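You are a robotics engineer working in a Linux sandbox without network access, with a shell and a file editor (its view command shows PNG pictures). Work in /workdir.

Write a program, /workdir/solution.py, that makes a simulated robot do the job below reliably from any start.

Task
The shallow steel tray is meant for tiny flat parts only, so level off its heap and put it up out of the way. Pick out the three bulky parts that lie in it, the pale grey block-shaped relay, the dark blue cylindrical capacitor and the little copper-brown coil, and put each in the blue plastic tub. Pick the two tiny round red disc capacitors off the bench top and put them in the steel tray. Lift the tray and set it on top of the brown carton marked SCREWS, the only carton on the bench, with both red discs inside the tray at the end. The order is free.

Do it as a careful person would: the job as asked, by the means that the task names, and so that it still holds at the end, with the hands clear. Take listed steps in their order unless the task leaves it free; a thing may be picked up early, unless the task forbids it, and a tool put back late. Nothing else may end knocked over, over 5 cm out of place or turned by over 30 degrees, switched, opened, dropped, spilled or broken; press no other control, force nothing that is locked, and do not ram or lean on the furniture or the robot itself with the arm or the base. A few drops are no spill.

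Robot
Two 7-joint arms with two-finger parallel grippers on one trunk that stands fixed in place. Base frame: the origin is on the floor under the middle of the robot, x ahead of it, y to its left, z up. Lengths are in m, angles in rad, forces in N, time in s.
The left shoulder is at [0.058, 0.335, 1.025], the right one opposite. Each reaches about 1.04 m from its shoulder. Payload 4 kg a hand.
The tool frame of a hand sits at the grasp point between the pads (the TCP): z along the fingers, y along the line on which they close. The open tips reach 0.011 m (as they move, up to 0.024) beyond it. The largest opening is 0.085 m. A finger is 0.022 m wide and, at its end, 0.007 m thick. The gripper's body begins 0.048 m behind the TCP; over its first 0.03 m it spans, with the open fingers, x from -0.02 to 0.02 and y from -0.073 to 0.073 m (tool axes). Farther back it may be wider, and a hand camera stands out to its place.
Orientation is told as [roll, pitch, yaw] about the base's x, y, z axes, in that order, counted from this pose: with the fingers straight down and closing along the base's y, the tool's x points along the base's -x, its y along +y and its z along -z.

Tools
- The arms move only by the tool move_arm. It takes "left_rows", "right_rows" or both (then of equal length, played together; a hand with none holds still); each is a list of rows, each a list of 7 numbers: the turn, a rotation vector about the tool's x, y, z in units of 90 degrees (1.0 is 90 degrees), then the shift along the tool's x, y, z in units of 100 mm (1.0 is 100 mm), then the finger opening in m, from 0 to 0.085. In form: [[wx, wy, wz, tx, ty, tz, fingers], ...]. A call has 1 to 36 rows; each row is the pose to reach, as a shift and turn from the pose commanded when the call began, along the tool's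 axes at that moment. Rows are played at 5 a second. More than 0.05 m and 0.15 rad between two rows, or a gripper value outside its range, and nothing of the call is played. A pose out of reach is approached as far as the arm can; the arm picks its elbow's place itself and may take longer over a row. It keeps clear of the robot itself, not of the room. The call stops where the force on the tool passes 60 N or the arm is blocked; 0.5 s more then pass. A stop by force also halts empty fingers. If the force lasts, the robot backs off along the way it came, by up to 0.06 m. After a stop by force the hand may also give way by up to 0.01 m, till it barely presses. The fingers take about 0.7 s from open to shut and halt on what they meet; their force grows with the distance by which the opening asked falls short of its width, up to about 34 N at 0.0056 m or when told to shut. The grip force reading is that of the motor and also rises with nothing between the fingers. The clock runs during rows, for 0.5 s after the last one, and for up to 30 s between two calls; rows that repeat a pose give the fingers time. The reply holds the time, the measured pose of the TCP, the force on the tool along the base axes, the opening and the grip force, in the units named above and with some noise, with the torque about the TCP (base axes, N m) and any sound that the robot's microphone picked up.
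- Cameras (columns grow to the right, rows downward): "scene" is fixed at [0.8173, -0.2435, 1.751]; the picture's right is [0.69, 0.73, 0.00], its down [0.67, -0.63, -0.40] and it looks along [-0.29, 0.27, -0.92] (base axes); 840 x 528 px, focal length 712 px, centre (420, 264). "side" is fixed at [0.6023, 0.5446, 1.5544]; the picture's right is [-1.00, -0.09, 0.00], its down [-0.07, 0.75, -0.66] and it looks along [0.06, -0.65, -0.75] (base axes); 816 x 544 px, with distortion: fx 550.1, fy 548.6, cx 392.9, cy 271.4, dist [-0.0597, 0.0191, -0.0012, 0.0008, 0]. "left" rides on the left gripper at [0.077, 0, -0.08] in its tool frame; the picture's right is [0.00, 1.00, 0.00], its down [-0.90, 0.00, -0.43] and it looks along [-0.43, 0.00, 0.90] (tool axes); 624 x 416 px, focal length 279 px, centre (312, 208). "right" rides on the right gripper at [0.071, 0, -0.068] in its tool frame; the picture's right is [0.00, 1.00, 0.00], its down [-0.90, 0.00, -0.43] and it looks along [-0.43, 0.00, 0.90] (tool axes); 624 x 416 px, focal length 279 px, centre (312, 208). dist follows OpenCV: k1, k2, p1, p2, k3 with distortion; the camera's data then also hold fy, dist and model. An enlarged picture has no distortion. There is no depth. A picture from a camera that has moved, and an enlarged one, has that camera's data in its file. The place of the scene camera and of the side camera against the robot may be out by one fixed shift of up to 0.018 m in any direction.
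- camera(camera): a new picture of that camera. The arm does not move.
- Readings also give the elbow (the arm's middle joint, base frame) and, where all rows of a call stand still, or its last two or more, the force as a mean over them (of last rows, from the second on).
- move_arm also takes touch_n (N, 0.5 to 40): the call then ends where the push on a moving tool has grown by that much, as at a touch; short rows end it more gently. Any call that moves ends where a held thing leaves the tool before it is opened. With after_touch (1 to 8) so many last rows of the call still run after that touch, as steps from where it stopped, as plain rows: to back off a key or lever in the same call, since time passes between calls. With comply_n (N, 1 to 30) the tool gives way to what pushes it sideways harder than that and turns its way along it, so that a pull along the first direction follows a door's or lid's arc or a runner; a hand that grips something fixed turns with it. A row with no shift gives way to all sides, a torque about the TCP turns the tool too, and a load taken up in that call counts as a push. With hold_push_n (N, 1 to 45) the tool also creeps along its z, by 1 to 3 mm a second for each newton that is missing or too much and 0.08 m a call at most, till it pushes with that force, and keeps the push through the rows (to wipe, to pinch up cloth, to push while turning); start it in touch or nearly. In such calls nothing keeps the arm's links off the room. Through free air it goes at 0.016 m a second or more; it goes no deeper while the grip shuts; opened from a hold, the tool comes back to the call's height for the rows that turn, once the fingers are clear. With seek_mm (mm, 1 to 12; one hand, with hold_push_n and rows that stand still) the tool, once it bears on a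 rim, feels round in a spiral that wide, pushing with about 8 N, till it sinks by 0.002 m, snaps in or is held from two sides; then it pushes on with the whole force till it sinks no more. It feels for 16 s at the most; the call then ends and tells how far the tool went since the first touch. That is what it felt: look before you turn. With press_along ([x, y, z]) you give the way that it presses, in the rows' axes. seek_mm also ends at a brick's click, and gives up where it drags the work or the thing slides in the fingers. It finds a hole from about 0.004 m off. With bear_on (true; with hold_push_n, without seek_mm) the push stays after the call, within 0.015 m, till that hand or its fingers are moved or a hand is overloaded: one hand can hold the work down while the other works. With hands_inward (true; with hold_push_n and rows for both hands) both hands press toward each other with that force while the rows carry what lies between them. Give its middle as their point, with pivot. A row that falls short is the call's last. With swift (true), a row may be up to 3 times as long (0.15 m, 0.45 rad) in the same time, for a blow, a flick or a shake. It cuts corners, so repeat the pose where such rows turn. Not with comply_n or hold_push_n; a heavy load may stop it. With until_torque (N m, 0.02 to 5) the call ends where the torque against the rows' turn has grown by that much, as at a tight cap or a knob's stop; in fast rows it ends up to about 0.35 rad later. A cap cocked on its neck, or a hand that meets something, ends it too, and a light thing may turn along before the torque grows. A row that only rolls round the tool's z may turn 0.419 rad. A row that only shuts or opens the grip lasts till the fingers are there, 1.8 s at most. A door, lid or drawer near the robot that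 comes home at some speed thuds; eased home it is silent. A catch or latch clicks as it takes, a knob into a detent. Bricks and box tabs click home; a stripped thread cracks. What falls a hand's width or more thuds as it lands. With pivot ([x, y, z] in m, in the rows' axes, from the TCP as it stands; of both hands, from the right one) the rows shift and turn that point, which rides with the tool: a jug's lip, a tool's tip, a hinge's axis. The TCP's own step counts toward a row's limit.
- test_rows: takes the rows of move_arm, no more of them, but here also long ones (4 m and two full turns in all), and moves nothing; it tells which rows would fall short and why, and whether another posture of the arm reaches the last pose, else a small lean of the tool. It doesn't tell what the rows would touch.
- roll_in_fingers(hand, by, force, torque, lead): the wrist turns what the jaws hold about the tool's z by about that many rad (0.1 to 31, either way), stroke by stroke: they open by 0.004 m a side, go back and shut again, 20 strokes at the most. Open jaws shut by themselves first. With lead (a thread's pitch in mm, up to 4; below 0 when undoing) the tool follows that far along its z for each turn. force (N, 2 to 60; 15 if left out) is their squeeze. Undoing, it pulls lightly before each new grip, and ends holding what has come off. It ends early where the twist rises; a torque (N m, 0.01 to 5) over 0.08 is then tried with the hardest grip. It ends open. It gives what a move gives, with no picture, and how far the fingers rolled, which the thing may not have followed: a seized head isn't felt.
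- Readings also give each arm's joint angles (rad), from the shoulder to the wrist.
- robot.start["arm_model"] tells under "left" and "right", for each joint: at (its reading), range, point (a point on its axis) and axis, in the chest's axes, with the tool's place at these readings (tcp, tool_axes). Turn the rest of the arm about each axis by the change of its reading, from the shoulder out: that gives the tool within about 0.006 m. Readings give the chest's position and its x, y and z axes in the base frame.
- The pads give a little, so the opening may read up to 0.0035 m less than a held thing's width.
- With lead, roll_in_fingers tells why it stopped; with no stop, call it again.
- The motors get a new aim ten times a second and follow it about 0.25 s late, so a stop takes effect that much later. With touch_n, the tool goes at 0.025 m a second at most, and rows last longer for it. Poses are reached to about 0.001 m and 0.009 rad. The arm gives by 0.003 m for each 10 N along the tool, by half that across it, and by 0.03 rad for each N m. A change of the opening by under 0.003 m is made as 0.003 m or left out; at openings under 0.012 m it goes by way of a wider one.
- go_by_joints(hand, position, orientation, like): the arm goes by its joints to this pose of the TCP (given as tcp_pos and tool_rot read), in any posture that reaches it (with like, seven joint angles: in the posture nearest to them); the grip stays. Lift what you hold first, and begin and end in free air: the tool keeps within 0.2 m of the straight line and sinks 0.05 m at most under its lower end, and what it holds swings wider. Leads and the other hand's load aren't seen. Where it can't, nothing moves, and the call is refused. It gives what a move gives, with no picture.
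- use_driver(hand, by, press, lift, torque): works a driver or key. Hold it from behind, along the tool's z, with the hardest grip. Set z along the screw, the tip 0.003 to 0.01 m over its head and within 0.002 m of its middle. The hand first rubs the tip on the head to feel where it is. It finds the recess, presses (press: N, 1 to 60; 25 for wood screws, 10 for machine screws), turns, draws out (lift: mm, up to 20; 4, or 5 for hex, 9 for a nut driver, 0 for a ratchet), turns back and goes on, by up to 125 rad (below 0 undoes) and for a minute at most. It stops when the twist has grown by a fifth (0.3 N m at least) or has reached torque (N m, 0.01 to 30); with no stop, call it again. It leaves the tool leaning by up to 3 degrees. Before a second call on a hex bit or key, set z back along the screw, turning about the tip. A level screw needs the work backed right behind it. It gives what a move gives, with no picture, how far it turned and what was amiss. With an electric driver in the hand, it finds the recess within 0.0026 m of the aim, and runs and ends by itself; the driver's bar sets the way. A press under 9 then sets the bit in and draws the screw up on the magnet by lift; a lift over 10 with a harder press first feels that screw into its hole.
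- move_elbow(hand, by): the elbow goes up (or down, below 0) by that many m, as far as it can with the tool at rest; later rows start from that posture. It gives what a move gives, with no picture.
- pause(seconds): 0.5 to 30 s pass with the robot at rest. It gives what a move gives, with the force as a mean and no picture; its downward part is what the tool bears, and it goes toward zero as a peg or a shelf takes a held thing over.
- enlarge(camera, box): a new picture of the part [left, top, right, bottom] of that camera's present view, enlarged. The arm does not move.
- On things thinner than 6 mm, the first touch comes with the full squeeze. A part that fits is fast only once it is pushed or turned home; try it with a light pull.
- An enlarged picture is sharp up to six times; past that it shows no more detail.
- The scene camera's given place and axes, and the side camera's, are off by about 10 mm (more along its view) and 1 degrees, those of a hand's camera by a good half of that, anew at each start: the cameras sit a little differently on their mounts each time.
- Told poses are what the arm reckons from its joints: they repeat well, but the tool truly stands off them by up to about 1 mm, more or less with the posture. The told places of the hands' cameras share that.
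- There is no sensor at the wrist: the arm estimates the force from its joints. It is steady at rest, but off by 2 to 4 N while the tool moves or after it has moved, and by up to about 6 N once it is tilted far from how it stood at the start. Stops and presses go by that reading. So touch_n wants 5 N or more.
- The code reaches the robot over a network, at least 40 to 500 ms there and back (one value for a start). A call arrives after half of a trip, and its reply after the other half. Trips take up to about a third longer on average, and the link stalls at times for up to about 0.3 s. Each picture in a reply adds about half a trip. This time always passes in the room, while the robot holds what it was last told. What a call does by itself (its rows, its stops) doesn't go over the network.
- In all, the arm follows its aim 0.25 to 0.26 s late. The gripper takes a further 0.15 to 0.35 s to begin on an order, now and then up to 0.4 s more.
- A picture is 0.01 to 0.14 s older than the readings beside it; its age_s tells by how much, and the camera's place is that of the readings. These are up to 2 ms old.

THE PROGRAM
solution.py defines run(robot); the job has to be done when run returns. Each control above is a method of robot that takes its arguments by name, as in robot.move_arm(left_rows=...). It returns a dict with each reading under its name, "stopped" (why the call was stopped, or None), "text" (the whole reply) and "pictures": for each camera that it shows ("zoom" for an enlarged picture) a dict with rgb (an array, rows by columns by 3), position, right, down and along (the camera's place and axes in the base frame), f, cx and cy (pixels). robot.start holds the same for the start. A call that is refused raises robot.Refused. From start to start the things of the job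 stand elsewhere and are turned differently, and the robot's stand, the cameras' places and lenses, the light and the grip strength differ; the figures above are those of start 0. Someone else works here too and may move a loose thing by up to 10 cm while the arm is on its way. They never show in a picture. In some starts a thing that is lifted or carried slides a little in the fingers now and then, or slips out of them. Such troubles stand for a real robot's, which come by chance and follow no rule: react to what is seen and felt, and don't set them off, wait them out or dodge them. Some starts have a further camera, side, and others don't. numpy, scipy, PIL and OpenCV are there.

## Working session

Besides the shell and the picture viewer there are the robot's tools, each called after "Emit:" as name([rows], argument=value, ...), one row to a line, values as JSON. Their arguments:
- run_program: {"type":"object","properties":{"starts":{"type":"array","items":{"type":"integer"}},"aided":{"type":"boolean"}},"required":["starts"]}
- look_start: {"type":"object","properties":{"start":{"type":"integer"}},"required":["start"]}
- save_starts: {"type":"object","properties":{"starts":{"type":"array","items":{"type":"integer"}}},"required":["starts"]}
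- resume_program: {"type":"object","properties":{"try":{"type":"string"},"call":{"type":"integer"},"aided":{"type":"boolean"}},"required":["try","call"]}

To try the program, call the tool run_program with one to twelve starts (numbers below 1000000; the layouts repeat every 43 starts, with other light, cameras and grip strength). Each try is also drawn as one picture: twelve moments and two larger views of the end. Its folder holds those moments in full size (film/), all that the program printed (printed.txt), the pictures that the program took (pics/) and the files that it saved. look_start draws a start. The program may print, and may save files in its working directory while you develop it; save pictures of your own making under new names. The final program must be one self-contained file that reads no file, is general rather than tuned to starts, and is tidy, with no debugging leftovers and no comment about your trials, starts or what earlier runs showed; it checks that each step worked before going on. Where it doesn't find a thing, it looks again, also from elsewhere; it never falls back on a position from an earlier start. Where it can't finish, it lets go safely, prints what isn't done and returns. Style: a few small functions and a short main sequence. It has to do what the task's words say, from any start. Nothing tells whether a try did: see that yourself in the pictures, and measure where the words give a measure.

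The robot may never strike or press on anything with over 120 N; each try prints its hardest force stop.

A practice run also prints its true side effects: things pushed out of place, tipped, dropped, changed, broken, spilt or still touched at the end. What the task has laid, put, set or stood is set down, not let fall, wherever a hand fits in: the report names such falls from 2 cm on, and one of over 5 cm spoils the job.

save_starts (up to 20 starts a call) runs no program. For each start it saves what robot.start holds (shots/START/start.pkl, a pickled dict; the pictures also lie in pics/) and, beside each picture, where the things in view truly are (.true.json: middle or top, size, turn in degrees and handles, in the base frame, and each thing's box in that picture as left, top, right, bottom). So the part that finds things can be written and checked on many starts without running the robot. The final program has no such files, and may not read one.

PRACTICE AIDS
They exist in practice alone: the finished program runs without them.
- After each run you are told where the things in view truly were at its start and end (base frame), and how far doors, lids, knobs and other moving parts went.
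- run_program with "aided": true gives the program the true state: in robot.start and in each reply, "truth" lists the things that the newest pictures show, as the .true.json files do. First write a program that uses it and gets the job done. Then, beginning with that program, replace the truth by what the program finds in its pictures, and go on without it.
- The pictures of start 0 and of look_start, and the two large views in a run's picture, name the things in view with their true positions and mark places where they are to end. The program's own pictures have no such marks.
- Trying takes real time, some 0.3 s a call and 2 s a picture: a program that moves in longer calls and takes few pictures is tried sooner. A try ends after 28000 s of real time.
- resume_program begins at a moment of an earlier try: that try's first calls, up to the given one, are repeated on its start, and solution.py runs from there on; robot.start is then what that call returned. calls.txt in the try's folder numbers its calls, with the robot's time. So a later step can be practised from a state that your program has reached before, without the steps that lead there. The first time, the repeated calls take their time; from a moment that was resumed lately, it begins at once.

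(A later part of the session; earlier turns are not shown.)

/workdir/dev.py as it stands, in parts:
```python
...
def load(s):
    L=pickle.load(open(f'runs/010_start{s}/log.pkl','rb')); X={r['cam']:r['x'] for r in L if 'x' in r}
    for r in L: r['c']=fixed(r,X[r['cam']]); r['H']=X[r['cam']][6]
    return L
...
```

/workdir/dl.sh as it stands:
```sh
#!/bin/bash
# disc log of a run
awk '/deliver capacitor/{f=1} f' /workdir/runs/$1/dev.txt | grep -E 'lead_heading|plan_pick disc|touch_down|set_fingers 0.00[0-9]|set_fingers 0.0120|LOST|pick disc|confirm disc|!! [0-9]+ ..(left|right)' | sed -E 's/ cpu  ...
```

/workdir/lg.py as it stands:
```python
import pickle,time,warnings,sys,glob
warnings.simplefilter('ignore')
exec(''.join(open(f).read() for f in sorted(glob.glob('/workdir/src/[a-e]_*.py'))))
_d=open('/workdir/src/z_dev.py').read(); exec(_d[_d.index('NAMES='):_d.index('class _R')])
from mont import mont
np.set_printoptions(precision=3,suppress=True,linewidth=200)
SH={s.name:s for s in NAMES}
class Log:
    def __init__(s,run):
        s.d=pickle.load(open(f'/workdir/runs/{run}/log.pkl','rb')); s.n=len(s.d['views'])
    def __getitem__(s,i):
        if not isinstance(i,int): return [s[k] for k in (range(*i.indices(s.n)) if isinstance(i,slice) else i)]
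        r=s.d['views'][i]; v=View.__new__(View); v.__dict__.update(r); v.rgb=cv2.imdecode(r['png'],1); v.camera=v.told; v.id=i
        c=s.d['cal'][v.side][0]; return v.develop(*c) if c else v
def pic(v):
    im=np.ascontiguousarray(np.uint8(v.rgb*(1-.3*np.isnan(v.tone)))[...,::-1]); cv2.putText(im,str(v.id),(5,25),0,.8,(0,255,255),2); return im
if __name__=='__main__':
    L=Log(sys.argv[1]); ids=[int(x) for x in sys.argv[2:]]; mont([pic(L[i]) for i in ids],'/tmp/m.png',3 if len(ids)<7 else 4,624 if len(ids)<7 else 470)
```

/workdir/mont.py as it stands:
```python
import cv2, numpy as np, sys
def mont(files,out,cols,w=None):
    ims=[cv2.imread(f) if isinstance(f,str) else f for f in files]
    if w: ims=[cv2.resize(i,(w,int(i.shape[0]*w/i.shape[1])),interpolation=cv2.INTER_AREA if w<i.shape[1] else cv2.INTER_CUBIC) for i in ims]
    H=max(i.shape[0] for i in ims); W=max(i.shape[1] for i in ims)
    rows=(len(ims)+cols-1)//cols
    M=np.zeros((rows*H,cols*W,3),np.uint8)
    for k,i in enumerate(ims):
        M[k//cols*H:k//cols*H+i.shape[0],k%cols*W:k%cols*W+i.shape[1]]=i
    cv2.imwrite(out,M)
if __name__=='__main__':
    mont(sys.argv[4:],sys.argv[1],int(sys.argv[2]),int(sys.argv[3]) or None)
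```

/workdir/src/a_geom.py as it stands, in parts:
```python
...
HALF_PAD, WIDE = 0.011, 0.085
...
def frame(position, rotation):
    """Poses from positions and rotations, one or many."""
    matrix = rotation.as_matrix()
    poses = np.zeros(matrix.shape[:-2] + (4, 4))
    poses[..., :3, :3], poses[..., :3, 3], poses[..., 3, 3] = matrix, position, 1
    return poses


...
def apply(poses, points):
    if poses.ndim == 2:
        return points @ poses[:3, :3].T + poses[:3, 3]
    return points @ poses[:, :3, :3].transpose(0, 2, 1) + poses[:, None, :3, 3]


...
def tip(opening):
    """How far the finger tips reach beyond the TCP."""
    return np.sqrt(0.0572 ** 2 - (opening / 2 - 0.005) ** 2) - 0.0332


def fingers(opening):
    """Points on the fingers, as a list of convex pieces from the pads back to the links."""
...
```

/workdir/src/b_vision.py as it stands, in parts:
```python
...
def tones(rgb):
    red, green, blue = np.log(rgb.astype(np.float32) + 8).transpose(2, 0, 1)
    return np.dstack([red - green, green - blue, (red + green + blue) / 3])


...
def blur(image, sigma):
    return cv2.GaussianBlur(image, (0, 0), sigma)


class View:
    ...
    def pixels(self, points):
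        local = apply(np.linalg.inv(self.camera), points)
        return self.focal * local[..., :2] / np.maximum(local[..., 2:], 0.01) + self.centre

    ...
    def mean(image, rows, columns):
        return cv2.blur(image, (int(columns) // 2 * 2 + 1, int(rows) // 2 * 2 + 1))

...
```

View /tmp/m.png

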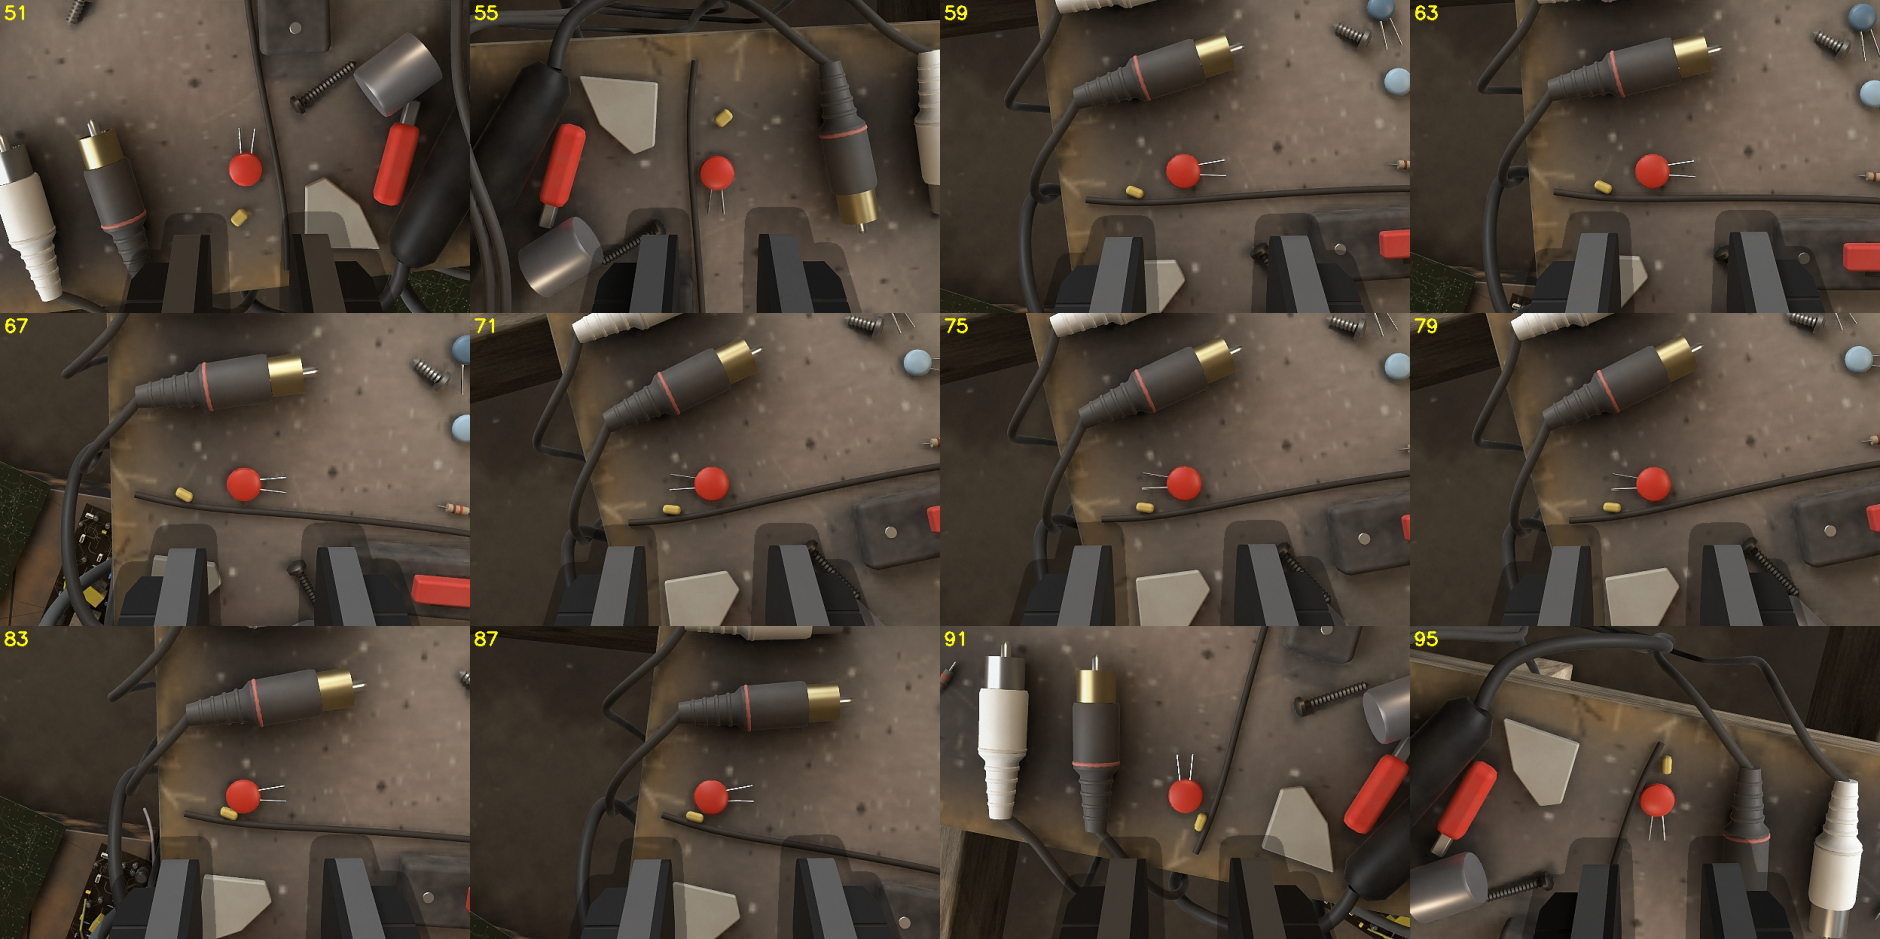

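```bash
cd /workdir && for d in runs/018_* runs/021_*; do echo "$(basename $d) put heights: $(grep -A4 plan_put $d/dev.txt | grep touch_down | awk '{printf "%s ",$4}') tray f: $(grep 'set_fingers 0.0000' $d/dev.txt | awk '{printf "%s ",$7}') lost: $(grep LOST $d/dev.txt | awk '{printf "%s ",substr($3,1,3)}')"; done; for s in 48 80 82 84 72; do echo -n "== $s"; ./dl.sh 021_start$s; done
```

```text
018_start10 put heights: -2.0 -1.7 7.1 -2.5 -0.3 -0.6  tray f: f26 f26 f26 f22  lost: dis dis 
018_start15 put heights: -0.6 -0.9 -1.1 -0.2 -0.6 -0.2  tray f: f35 f35 f35 f30  lost: 
018_start20 put heights: -1.1 -0.9 -2.3 1.0 -0.5 -0.6  tray f: f39 f39 f39 f34  lost: dis 
018_start26 put heights: -1.0 -0.9 -1.4 0.2 -0.9 -0.1 -0.4  tray f: f20 f19 f20 f16 f16  lost: tra 
018_start27 put heights: -0.8 -0.6 -0.8 -0.2 0.5 -0.7  tray f: f24 f25 f25 f20 f21  lost: dis dis dis dis tra 
018_start3 put heights: -0.9 -0.7 -1.6 0.1 0.1 -0.6  tray f: f37 f37 f37 f32  lost: dis 
018_start30 put heights: -1.2 -1.4 -2.0 -0.8 1.6 -0.8  tray f: f29 f29 f29 f24  lost: dis 
018_start36 put heights: -0.9 -0.8 -1.8 0.5 -0.0 0.0  tray f: f27 f27 f27 f23  lost: 
021_start45 put heights: -1.1 -1.1 -0.1 -0.9 -1.3 -0.5  tray f: f39 f38 f39 f34  lost: 
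021_start47 put heights: -0.5 -0.3 -1.5 1.9 -0.7  tray f: f44 f44 f43 f39  lost: dis dis dis dis dis dis dis dis dis 
021_start48 put heights: -1.2 -1.2 -2.9 0.9  tray f: f27 f27 f26  lost: dis dis 
021_start49 put heights: -1.1 -1.4 -2.1 -0.3 0.1 -0.3  tray f: f41 f41 f41 f36  lost: 
021_start59 put heights: -1.1 -0.9 -2.1  tray f: f21 f20 f20  lost: 
021_start63 put heights: 3.0 -0.0 -2.7 2.1  tray f: f42 f41 f42 f37  lost: dis dis 
021_start66 put heights: -1.3 -0.8 -1.3 0.7 -0.6  tray f: f40 f40 f40 f35  lost: dis dis 
021_start72 put heights: -0.8 -1.5 0.9 1.0 -0.5  tray f: f34 f34 f34 f34 f29  lost: rel cap dis 
021_start74 put heights: -0.8 -1.1 -2.2 0.8 0.0 0.0  tray f: f20 f21 f21 f17  lost: 
021_start80 put heights: -0.7 -1.0 -1.3 -0.4 -1.6 -0.6  tray f: f32 f32 f33 f29  lost: dis dis dis 
021_start82 put heights: -1.2 -1.0 -1.9 -1.6 -0.1 -0.7  tray f: f38 f38 f38 f33  lost: dis 
021_start84 put heights: -0.8 -0.5 -0.9 -0.0 0.1 -0.3  tray f: f30 f30 f30 f25 f25  lost: dis tra 
== 48
140 1.36 @(0.801 0.387 270) err(-0.5 -1.5 3) | 0.95 (0.800 0.384 0.787) h75 l30 w.090+.040 s0 | [0.2 0.2] | T . F1.4 | .060 -> .076 f5 | LOST .053 | FAILED 
159 1.35 @(0.801 0.389 260) err(-1.0 -1.1 4) | 0.48 (0.800 0.385 0.786) h-105 l-33 w.090+.040 s0 | [-0.5 -1.2] | T . F1.5 | .060 -> .088 f6 | LOST .057 | FAILED 
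178 1.36 @(0.800 0.389 256) err(-0.8 -0.9 1) | 1.06 (0.800 0.386 0.787) h76 l30 w.090+.040 s0 | [0.5 0.2] | T . F2.2 | .060 -> .092 f10 | HELD .092 | T 0.9 F2.9 
== 80
152 1.30 @(0.752 0.201 176) err(-0.7 0.5 0) | 0.52 (0.744 0.201 0.787) h1 l42 w.090+.065 s0 | [-0.5  0. ] | T -1.6 F4.4 | .060 -> .068 f0 | FAILED 
170 1.28 @(0.744 0.205 148) err(-1.1 0.4 0) | .4 (0.744 0.205 0.788) h-32 l22 w.090+.065 s0 | [ 0.5 -0.3] | T -1.4 F1.3 | .060 -> .094 f24 | HELD .094 | LOST .068 | T -0.4 F2.3 
204 1.34 @(0.822 0.275 80) err(-1.3 1.2 0) | 0.94 (0.819 0.270 0.787) h65 l38 w.090+.065 s0 | [ 0.5 -0.8] | T -1.4 F2.3 | .060 -> .086 f9 | LOST .05 | FAILED 
223 1.35 @(0.823 0.276 66) err(-0.8 0.5 -2) | 0.29 (0.821 0.273 0.788) h-119 l-30 w.090+.065 s0 | [ 0.  -2.5] | T -1.4 F0.6 | .060 -> .065 f0 | FAILED 
241 1.34 @(0.825 0.278 76) err(-0.9 0.9 -2) | 1.55 (0.823 0.274 0.788) h61 l35 w.090+.065 s0 | [ 0.5 -0.8] | T -1.4 F1.8 | .060 -> .086 f17 | LOST .065 | FAILED 
260 1.35 @(0.824 0.276 58) err(-0.9 1.2 -1) | 0.99 (0.822 0.273 0.788) h-127 l-33 w.090+.065 s0 | [-1.5 -2.5] | T -1.5 F1.3 | .060 -> .072 f5 | FAILED 
278 1.35 @(0.825 0.276 64) err(-0.7 0.3 0) | 1.58 (0.820 0.267 0.786) h-116 l-45 w.090+.065 s0 | MOVED | FAILED 
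290 1.36 @(0.825 0.276 62) err(-0.7 0.3 -2) | 1.57 (0.823 0.273 0.788) h62 l30 w.090+.065 s0 | [ 0.8 -0.2] | T -1.2 F-0.2 | .060 -> .094 f23 | HELD .094 | T -1.6 F2.2 | T -. F-0.7 | .000 -> .029 f29 | T -0.6 F5.6 
== 82
140 1.33 @(0.787 0.163 272) err(-0.3 . 3) | .8 (0.787 0.162 0.785) h-83 l20 w.090+.065 s0 | [-0.2 -0.5] | T 1.1 F-1.1 | .060 -> .088 f8 | HELD .088 | T -1.6 F2.1 
170 1.33 @(0.774 0.292 158) err(-1.2 0.5 0) | 0.73 (0.770 0.291 0.785) h68 l30 w.165+.075 s.04 | [0.5 0.8] | T 0.9 F0.2 | .120 -> .163 f14 | LOST .116 | FAILED 
189 1.32 @(0.772 0.293 156) err(-0.4 0.1 -1) | 0.78 (0.769 0.294 0.783) h-114 l-0 w.165+.075 s.04 | [-0.8 -0.2] | T 0.9 F2.4 | .120 -> .163 f18 | HELD .163 | T -0.1 F-0.6 | T -0.4 F2.3 | .000 -> .027 f33 | T -0.7 F1.5 
== 84
141 1.28 @(0.879 0.303 96) err(1.4 0.7 -3) | 0.60 (0.880 0.307 0.786) h6 l20 w.165+.075 s.04 | [0.2 0. ] | T 0.1 F0.8 | .120 -> .164 f11 | HELD .164 | LOST .115 
165 1.25 @(0.878 0.328 254) err(0.8 -0.1 1) | 0.60 (0.878 0.324 0.786) h-16 l20 w.165+.075 s.04 | [0.2 0. ] | T -. F0.7 | .120 -> .164 f12 | HELD .164 | T -. F0.2 
195 1.34 @(0.841 0.443 306) err(1.1 0.6 4) | 0.18 (0.839 0.445 0.786) h-49 l30 w.090+.065 s0 | [ 0.2 -0.2] | T 0.2 F0.9 | .060 -> .095 f12 | HELD .092 | T 0.1 F0.4 | T 0.2 F0.9 | .000 -> .029 f25       !! LOST tray 235 (0.730 .81 
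== 72
225 1.31 @(0.741 0.234 12) err(-0.8 0.1 0) | 0.64 (0.735 0.234 0.785) h7 l37 w.090+.065 s0 | [0.2 0. ] | T 0.5 F1.0 | .060 -> .088 f26 | HELD .088 | T 0.9 F1.9 
255 1.36 @(0.758 0.323 338) err(-2.1 -0.3 1) | .6 (0.757 0.324 0.786) h-22 l27 w.090+.065 s0 | [ 0.  -0.2] | T 0.7 F-1.3 | .060 -> .075 f4 | LOST .06 | FAILED 
274 1.36 @(0.759 0.322 350) err(-1.6 0.6 0) | 0.39 (0.764 0.322 0.784) h-5 l8 w.090+.065 s0 | [ 0.5 -0.2] | T 0.4 F-0.5 | .060 -> .088 f22 | HELD .075 | T 1.0 F0.2 | T 2.1 F1.7 | .000 -> .027 f29 | T -0.5 F4.5 
```

```bash
cd /workdir && cat > fid.py <<'E'
from lg import *
import os
ims=[]
for d in sorted(glob.glob('runs/018_*')+glob.glob('runs/021_*')):
    r=os.path.basename(d)
    if not os.path.exists(d+'/log.pkl'): continue
    L=Log(r)
    ids=[i[0] for i,name,c,rad,*_ in L.d['locate'] if name=='disc' and len(i)==1 and L.d['views'][i[0]]['side']=='left'][:1]
    for i in ids:
        v=L[i]; a,b=v.hidden[0],v.hidden[1]
        # tool frame from the pad points
        P=v.hidden[1]; n=len(P); 
        loc=fingers(.016)[1]; 
        A=np.linalg.lstsq(np.c_[loc,np.ones(n)],P,rcond=None)[0]; R=A[:3].T
        mid=(v.hidden[0].mean(0)+v.hidden[1].mean(0))/2; half=np.linalg.norm(v.hidden[0].mean(0)-v.hidden[1].mean(0))/2-.0035
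        tipmid=mid+R[:,2]*.002
        y,z=np.meshgrid(np.arange(-.022,.022,.0001),np.arange(.008,-.010,-.0001))
        G=tipmid+.011*R[:,0]+y[...,None]*R[:,1]+z[...,None]*R[:,2]
        im=cv2.remap(v.rgb[...,::-1].copy(),v.pixels(G).astype(np.float32),None,cv2.INTER_LINEAR)
        for s in(-1,1):
            x0,x1=[int(220+s*q/.0001) for q in(half,half+.007)]
            for x in(x0,x1): cv2.drawMarker(im,(x,80),(0,255,0),cv2.MARKER_CROSS,14,1)
        cv2.putText(im,r[4:],(170,15),0,.5,(0,255,255),1); ims.append(im)
mont(ims,'/tmp/m.png',4,440)
E
python3 fid.py
```

```text
(no output)
```

View /tmp/m.png

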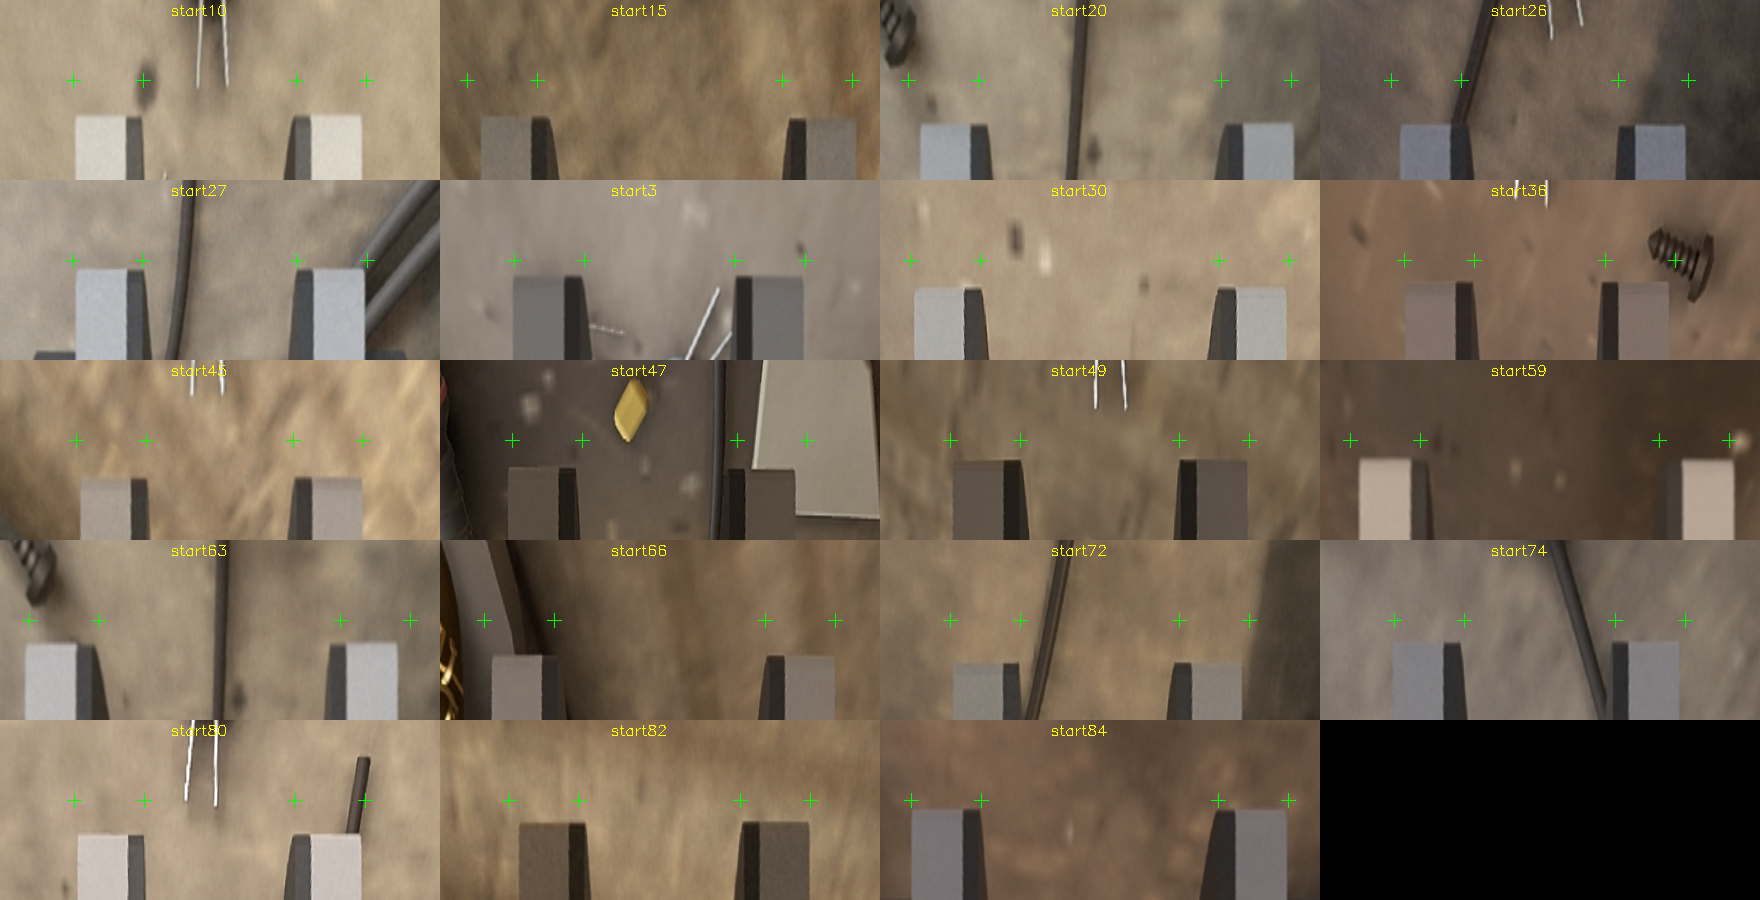

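```bash
cd /workdir
cat > fid2.py <<'E'
from lg import *
import os
def surveys():
    for d in sorted(glob.glob('runs/018_*')+glob.glob('runs/021_*')+glob.glob('runs/013_*')):
        r=os.path.basename(d)
        if not os.path.exists(d+'/log.pkl'): continue
        L=Log(r)
        for side in('left','right'):
            ids=[i for i,v in enumerate(L.d['views']) if v['side']==side][:6]
            yield r,side,L,L[ids]
def tool(v):
    P=v.hidden[1]; loc=fingers(WIDE)[1]; A=np.linalg.lstsq(np.c_[loc,np.ones(len(P))],P,rcond=None)[0]; R=A[:3].T
    a,b=v.hidden[0].mean(0),v.hidden[1].mean(0); w=np.linalg.norm(a-b)-.007
    return frame((a+b)/2-R[:,2]*(tip(w)-.002),Rotation.from_matrix(R)),w
if __name__=='__main__':
  ims=[]
  for r,side,L,vs in list(surveys())[12:24]:
    T,w=tool(vs[0]); print(r,side,[round(tool(v)[1]*1000,2) for v in vs],vs[0].focal)
    g=np.median([np.linalg.norm(np.gradient(blur(tones(v.rgb),.7),axis=(0,1)),axis=(0,3)) for v in vs],0).astype(np.float32)
    row=[]
    for im in (vs[2].rgb[...,::-1].copy(),np.uint8(np.dstack([g*1200]*3).clip(0,255))):
      for s in(-1,1):
        y,z=np.meshgrid(s*(w/2+.0035)+np.arange(-.011,.011,.0001),tip(w)+np.arange(.005,-.015,-.0001))
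        o=cv2.remap(im,vs[0].pixels(apply(T,np.stack([.011+0*y,y,z],-1))).astype(np.float32),None,cv2.INTER_LINEAR)
        for x in(75,145): cv2.drawMarker(o,(x,50),(0,255,0),cv2.MARKER_CROSS,14,1)
        row.append(o)
    ims.append(np.hstack(row))
  mont(ims,'/tmp/m.png',2,880)
E
python3 fid2.py
```

```text
018_start10 left [np.float64(85.3), np.float64(85.3), np.float64(85.3), np.float64(85.3), np.float64(85.3), np.float64(85.3)] 279.0
018_start10 right [np.float64(85.3), np.float64(85.3), np.float64(85.3), np.float64(85.3), np.float64(85.3), np.float64(85.3)] 279.0
018_start15 left [np.float64(85.1), np.float64(85.1), np.float64(85.1), np.float64(85.1), np.float64(85.1), np.float64(85.1)] 279.0
018_start15 right [np.float64(85.1), np.float64(85.1), np.float64(85.1), np.float64(85.1), np.float64(85.1), np.float64(85.1)] 279.0
018_start20 left [np.float64(85.3), np.float64(85.3), np.float64(85.3), np.float64(85.3), np.float64(85.3), np.float64(85.3)] 279.0
018_start20 right [np.float64(85.3), np.float64(85.3), np.float64(85.3), np.float64(85.3), np.float64(85.3), np.float64(85.3)] 279.0
018_start26 left [np.float64(85.1), np.float64(85.1), np.float64(85.1), np.float64(85.1), np.float64(85.1), np.float64(85.1)] 279.0
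018_start26 right [np.float64(85.1), np.float64(85.1), np.float64(85.1), np.float64(85.1), np.float64(85.1), np.float64(85.1)] 279.0
018_start27 left [np.float64(85.2), np.float64(85.2), np.float64(85.2), np.float64(85.2), np.float64(85.2), np.float64(85.2)] 279.0
018_start27 right [np.float64(85.2), np.float64(85.2), np.float64(85.2), np.float64(85.2), np.float64(85.2), np.float64(85.2)] 279.0
018_start3 left [np.float64(85.3), np.float64(85.3), np.float64(85.3), np.float64(85.3), np.float64(85.3), np.float64(85.3)] 279.0
018_start3 right [np.float64(85.3), np.float64(85.3), np.float64(85.3), np.float64(85.3), np.float64(85.3), np.float64(85.3)] 279.0
```

View /tmp/m.png

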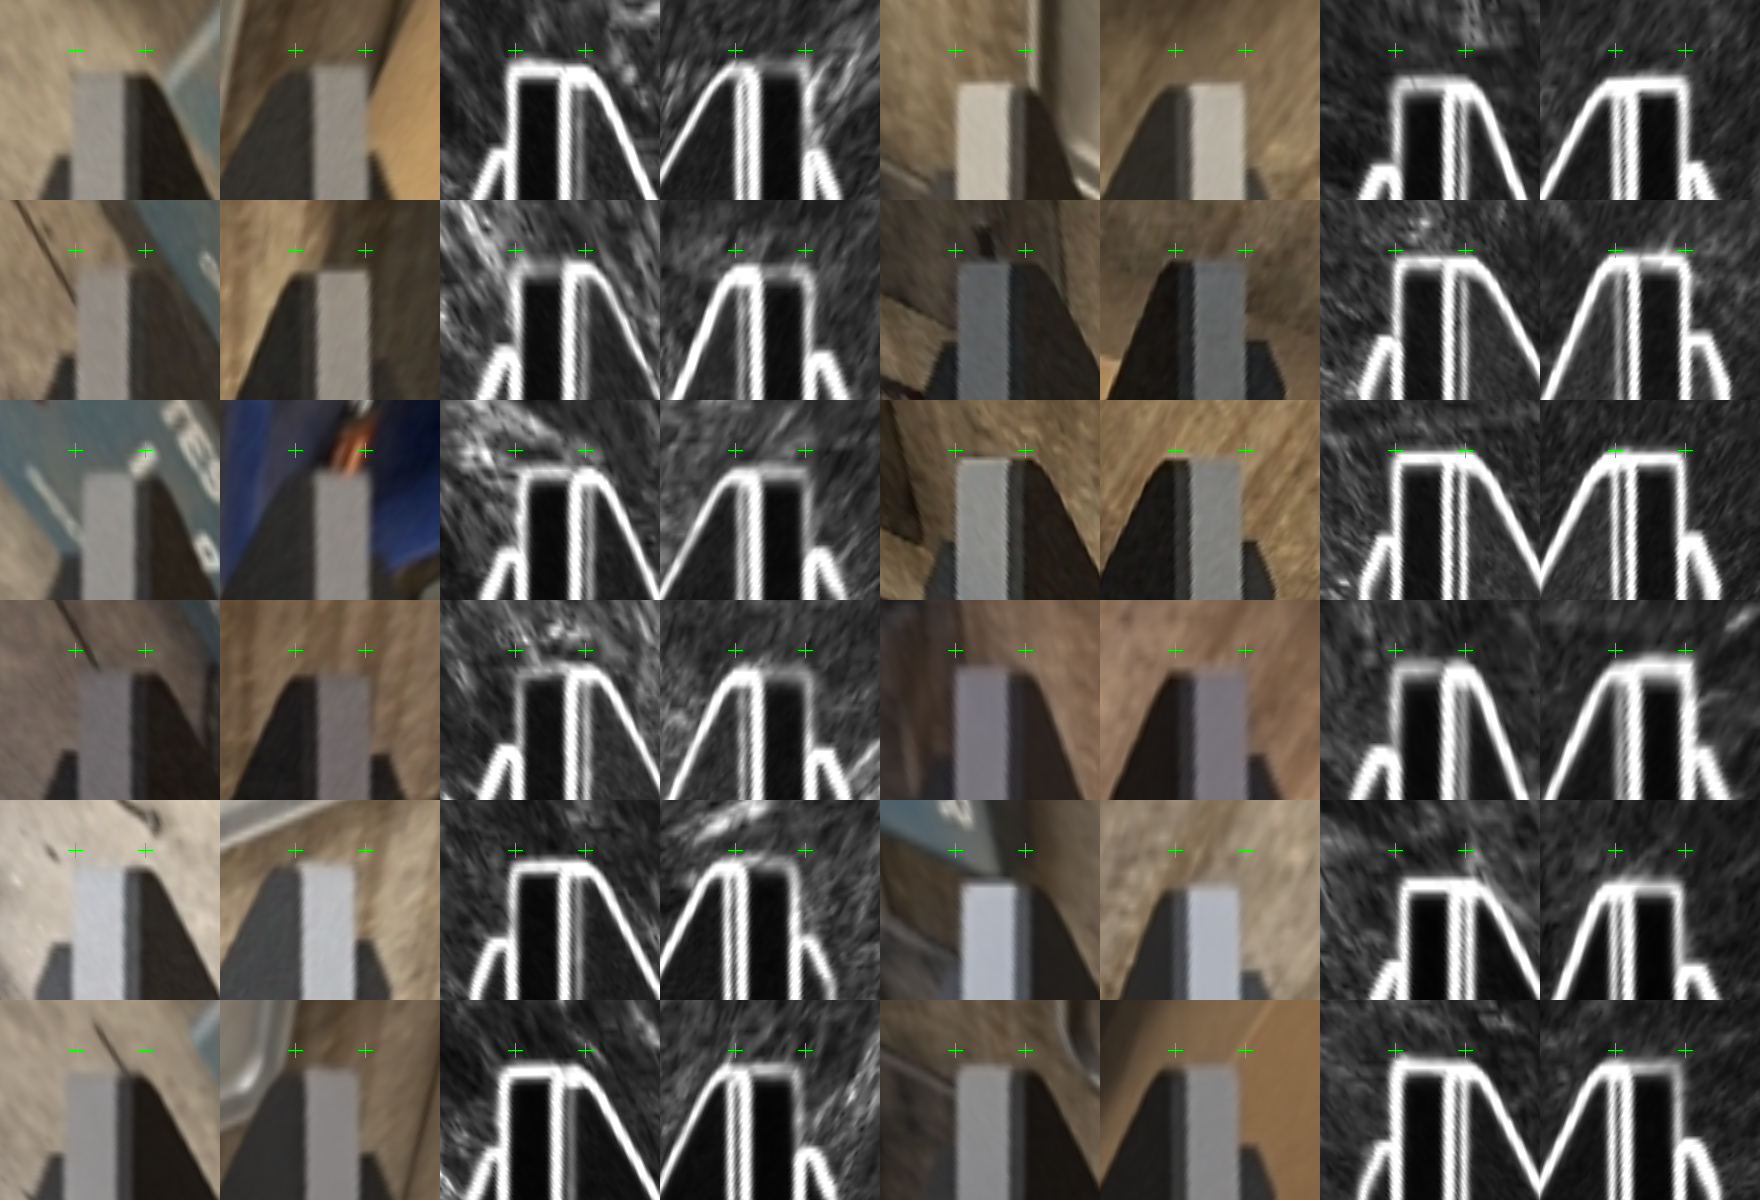

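```bash
cd /workdir && cat > fid3.py <<'E'
from fid2 import *
def fingerfit(vs):
    S=np.stack(np.meshgrid(np.arange(-.002,.002,.0001),np.arange(-.007,.002,.0001),indexing='ij'),-1); out=[]
    for s in(-1,1):
        sc=[]
        for v in vs:
            T,w=tool(v); t=blur(tones(v.rgb),.7*v.focal/279); gy,gx=[np.linalg.norm(g,axis=-1).astype(np.float32) for g in np.gradient(t,axis=(0,1))]
            def samp(g,y,z):
                P=np.stack(np.broadcast_arrays(.011,S[...,0,None]+s*y,S[...,1,None]+z),-1).reshape(-1,max(np.size(y),np.size(z)),3)
                return cv2.remap(g,v.pixels(apply(T,P)).astype(np.float32),None,cv2.INTER_LINEAR).mean(1).reshape(S.shape[:2])
            zz=tip(w)-np.linspace(.001,.006,8)
            sc.append(samp(gy,w/2+np.linspace(.0005,.006,8),tip(w))+samp(gx,w/2+.0018,zz)+samp(gx,w/2+.0067,zz))
        m=np.median(sc,0); out.append(S.reshape(-1,2)[m.argmax()]*1000)
    return np.array(out)
if __name__=='__main__':
  for r,side,L,vs in surveys():
    if r[:3]=='013': continue
    V=L.d['views']; o=fingerfit(vs); s='%-12s %-5s whole y %4.1f %4.1f z %4.1f %4.1f'%(r,side,*o.T.ravel())
    z=[i for i,v in enumerate(V) if v['side']==side and v['focal']>300]
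    Z=L[z[:16]]
    for name,grp in(('wide',[v for v in Z if tool(v)[1]>.08 and v.focal<600][:3]),('narrow',[v for v in Z if tool(v)[1]<.04][:1]),('narrow2',[v for v in Z if tool(v)[1]<.04][1:2])):
        if grp: o=fingerfit(grp); s+=' | %s y %4.1f %4.1f z %4.1f %4.1f'%(name,*o.T.ravel())
    print(s)
E
python3 fid3.py; ls runs/021_start72/pics | head -3; python3 - <<'E'
import json,glob
for f in sorted(glob.glob('/workdir/runs/021_start72/pics/*.json')):
    if 'true' in f: continue
    j=json.load(open(f))
    if 'zoom' in f: print(f,j); break
E
```

```text
018_start10  left  whole y  0.1 -0.3 z -2.5 -3.0 | narrow y  0.0 -0.3 z -3.6 -3.5 | narrow2 y -0.1 -0.3 z -3.5 -3.6
018_start10  right whole y  0.1 -0.2 z -3.6 -3.4 | wide y -0.3  0.0 z -3.1 -3.3 | narrow y  0.1 -0.1 z -4.2 -3.9 | narrow2 y  0.1 -0.2 z -4.3 -4.6
018_start15  left  whole y  0.6 -0.2 z -2.9 -3.7 | narrow y  1.1  0.6 z -3.8 -3.9 | narrow2 y  0.9  0.4 z -3.3 -3.4
018_start15  right whole y -0.3 -0.2 z -1.3 -1.4 | wide y -0.5 -0.3 z -1.3 -7.0 | narrow y -0.6 -0.8 z -7.0 -2.5 | narrow2 y -0.2 -0.8 z -2.7 -2.8
018_start20  left  whole y  0.8 -0.8 z -3.4 -3.1 | narrow y  1.0  0.4 z -4.4 -4.4 | narrow2 y  0.8  0.5 z -4.1 -4.1
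018_start20  right whole y  0.0 -0.3 z -1.2 -1.3 | wide y -0.1 -0.4 z -1.2 -1.1 | narrow y  0.2 -0.4 z -2.3 -2.5 | narrow2 y -0.3 -0.7 z -2.5 -7.0
018_start26  left  whole y  0.2  0.1 z -3.4 -3.2 | narrow y  0.6 -0.1 z -4.4 -4.5 | narrow2 y  1.0  0.4 z -4.0 -4.2
018_start26  right whole y  0.0  0.0 z -2.8 -2.8 | wide y -0.1 -0.3 z -2.8 -3.0 | narrow y  0.3 -0.4 z -3.8 -3.6 | narrow2 y  0.4 -0.2 z -3.5 -3.4
018_start27  left  whole y -0.4 -0.1 z -1.0 -0.8 | narrow y  0.2 -0.2 z -0.9 -0.8
018_start27  right whole y  0.7  0.2 z -3.0 -3.1 | wide y  1.0  0.5 z -2.9 -2.8 | narrow y  0.6  0.4 z -3.0 -3.4 | narrow2 y  0.9  0.4 z -4.2 -4.2
018_start3   left  whole y  0.0  0.7 z -2.0 -7.0 | narrow y -0.3 -0.1 z -1.6 -1.6
018_start3   right whole y  0.5 -0.5 z -1.4 -1.9 | wide y  0.4 -0.3 z -1.7 -1.7 | narrow y  0.4 -0.1 z -2.7 -2.9 | narrow2 y  0.1 -0.1 z -2.4 -7.0
018_start30  left  whole y  0.2 -0.2 z -1.4 -1.5 | narrow y  0.1 -0.1 z -2.8 -2.8 | narrow2 y  0.2 -0.5 z -3.2 -3.2
018_start30  right whole y -0.1 -0.6 z -2.8 -2.9 | wide y -0.3 -0.3 z -1.9 -1.9 | narrow y -0.1 -0.5 z -3.8 -4.0 | narrow2 y  0.0 -0.3 z -4.4 -4.3
018_start36  left  whole y -0.1  0.0 z -1.8 -1.6 | narrow y -0.2 -0.5 z -7.0 -7.0 | narrow2 y  0.0 -0.4 z -2.1 -7.0
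018_start36  right whole y  0.3  0.1 z -1.6 -1.9 | wide y  0.3  0.0 z -1.6 -1.6 | narrow y  0.4  0.1 z -2.7 -3.0 | narrow2 y -0.1 -0.3 z -2.4 -7.0
021_start45  left  whole y  0.3  0.3 z -2.8 -2.8 | narrow y  0.2  0.0 z -4.0 -3.7 | narrow2 y  0.5  0.1 z -4.0 -4.1
021_start45  right whole y  0.6 -0.3 z -2.3 -3.2 | wide y  1.5 -0.1 z -2.7 -3.7 | narrow y  1.2  0.3 z -3.1 -3.6 | narrow2 y  1.1  0.3 z -3.2 -3.6
021_start47  left  whole y  0.3 -0.3 z -2.4 -3.0 | narrow y -0.8 -1.0 z -2.8 -2.8 | narrow2 y  0.3 -0.2 z -4.4 -4.5
021_start47  right whole y  0.8 -0.3 z -2.5 -1.7 | wide y  0.2 -0.5 z -1.6 -2.0 | narrow y  0.4 -0.4 z -2.7 -3.0 | narrow2 y  0.4  0.0 z -2.3 -7.0
021_start49  left  whole y  0.3  0.6 z -1.9 -1.3 | narrow y  0.0 -0.1 z -2.1 -2.0 | narrow2 y  0.7  0.6 z -2.4 -2.4
021_start49  right whole y  0.3  0.0 z -2.8 -2.6 | wide y  0.4  0.0 z -2.6 -3.1 | narrow y  0.4  0.4 z -3.2 -3.0 | narrow2 y  0.1 -0.1 z -3.4 -3.4
021_start59  left  whole y  0.3 -0.1 z -2.0 -2.4 | narrow y  0.7  0.6 z -1.8 -1.9
021_start59  right whole y  0.0  0.2 z -2.5 -2.6 | wide y  0.0  0.2 z -2.6 -2.6 | narrow y  0.0  0.2 z -2.2 -2.1 | narrow2 y  0.3  0.1 z -3.1 -3.4
021_start63  left  whole y -0.3 -0.7 z -1.8 -2.2 | narrow y -0.6 -1.2 z -2.3 -2.4 | narrow2 y  0.1 -0.4 z -3.6 -3.6
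021_start63  right whole y  0.0 -0.1 z -1.5 -1.9 | wide y -0.1  0.3 z -0.9 -1.3 | narrow y -0.4 -0.1 z -1.2 -1.4 | narrow2 y  0.6  0.7 z -1.6 -1.5
021_start66  left  whole y  0.3 -0.8 z -2.7 -2.8 | narrow y  0.5  0.0 z -3.5 -3.6 | narrow2 y  0.4 -0.1 z -4.3 -4.4
021_start66  right whole y  0.5 -0.2 z -2.6 -3.1 | wide y  0.4 -0.4 z -2.8 -2.7 | narrow y  0.5 -0.1 z -3.0 -3.4 | narrow2 y  0.5 -0.2 z -3.4 -7.0
021_start72  left  whole y  0.9 -0.4 z -7.0 -3.8 | narrow y  0.0 -0.6 z -4.4 -4.3 | narrow2 y  0.6 -0.2 z -5.0 -5.0
021_start72  right whole y  0.5 -0.9 z -0.8 -1.3 | wide y  0.1 -0.8 z -0.6 -0.9 | narrow y -0.2 -0.5 z -7.0 -1.9 | narrow2 y  0.3  0.0 z -1.7 -1.2
021_start74  left  whole y -0.1 -0.6 z -2.0 -7.0 | narrow y -0.3 -0.5 z -2.3 -7.0 | narrow2 y  0.1 -0.5 z -3.0 -3.0
021_start74  right whole y  0.5 -0.6 z -1.0 -1.2 | wide y  0.5 -0.6 z -0.9 -1.6 | narrow y  0.3 -0.6 z -2.3 -2.4 | narrow2 y  0.5  0.0 z -2.1 -7.0
021_start80  left  whole y  0.3  0.0 z -4.0 -3.6 | narrow y  0.1 -0.2 z -3.4 -3.5 | narrow2 y  0.2  0.0 z -3.6 -3.6
021_start80  right whole y  0.4  0.2 z -3.0 -7.0 | wide y  0.5 -0.1 z -2.7 -3.0 | narrow y  0.6  0.3 z -3.6 -3.6 | narrow2 y  0.4  0.0 z -3.8 -3.8
021_start82  left  whole y  0.2 -0.1 z -1.7 -1.6 | narrow y  0.6  0.1 z -2.3 -2.2 | narrow2 y -0.2 -0.4 z -7.0 -1.1
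021_start82  right whole y  0.4  0.0 z -2.6 -2.3 | wide y  0.4  0.1 z -2.5 -1.9 | narrow y  0.0 -0.5 z -3.7 -3.6 | narrow2 y  0.2 -0.2 z -3.0 -3.4
021_start84  left  whole y -1.0  0.0 z -1.2 -1.4 | narrow y -0.2  0.0 z -1.0 -0.9 | narrow2 y -0.2 -0.2 z -0.8 -7.0
021_start84  right whole y  0.6 -0.3 z -1.9 -1.2 | wide y  0.4 -0.1 z -0.8 -1.5 | narrow y  0.6  0.0 z -1.9 -1.8 | narrow2 y  0.2 -0.1 z -2.2 -2.5
000_left.json
000_left.png
000_right.json
/workdir/runs/021_start72/pics/041_zoom.json {'position': [0.7291, -0.0347, 1.0229], 'right': [0.4339, -0.9009, -0.0023], 'down': [-0.9009, -0.4339, -0.0017], 'along': [0.0006, 0.0028, -1.0], 'f': 446.4, 'cx': 353.6, 'cy': 228.8, 'age_s': 0.075}
```

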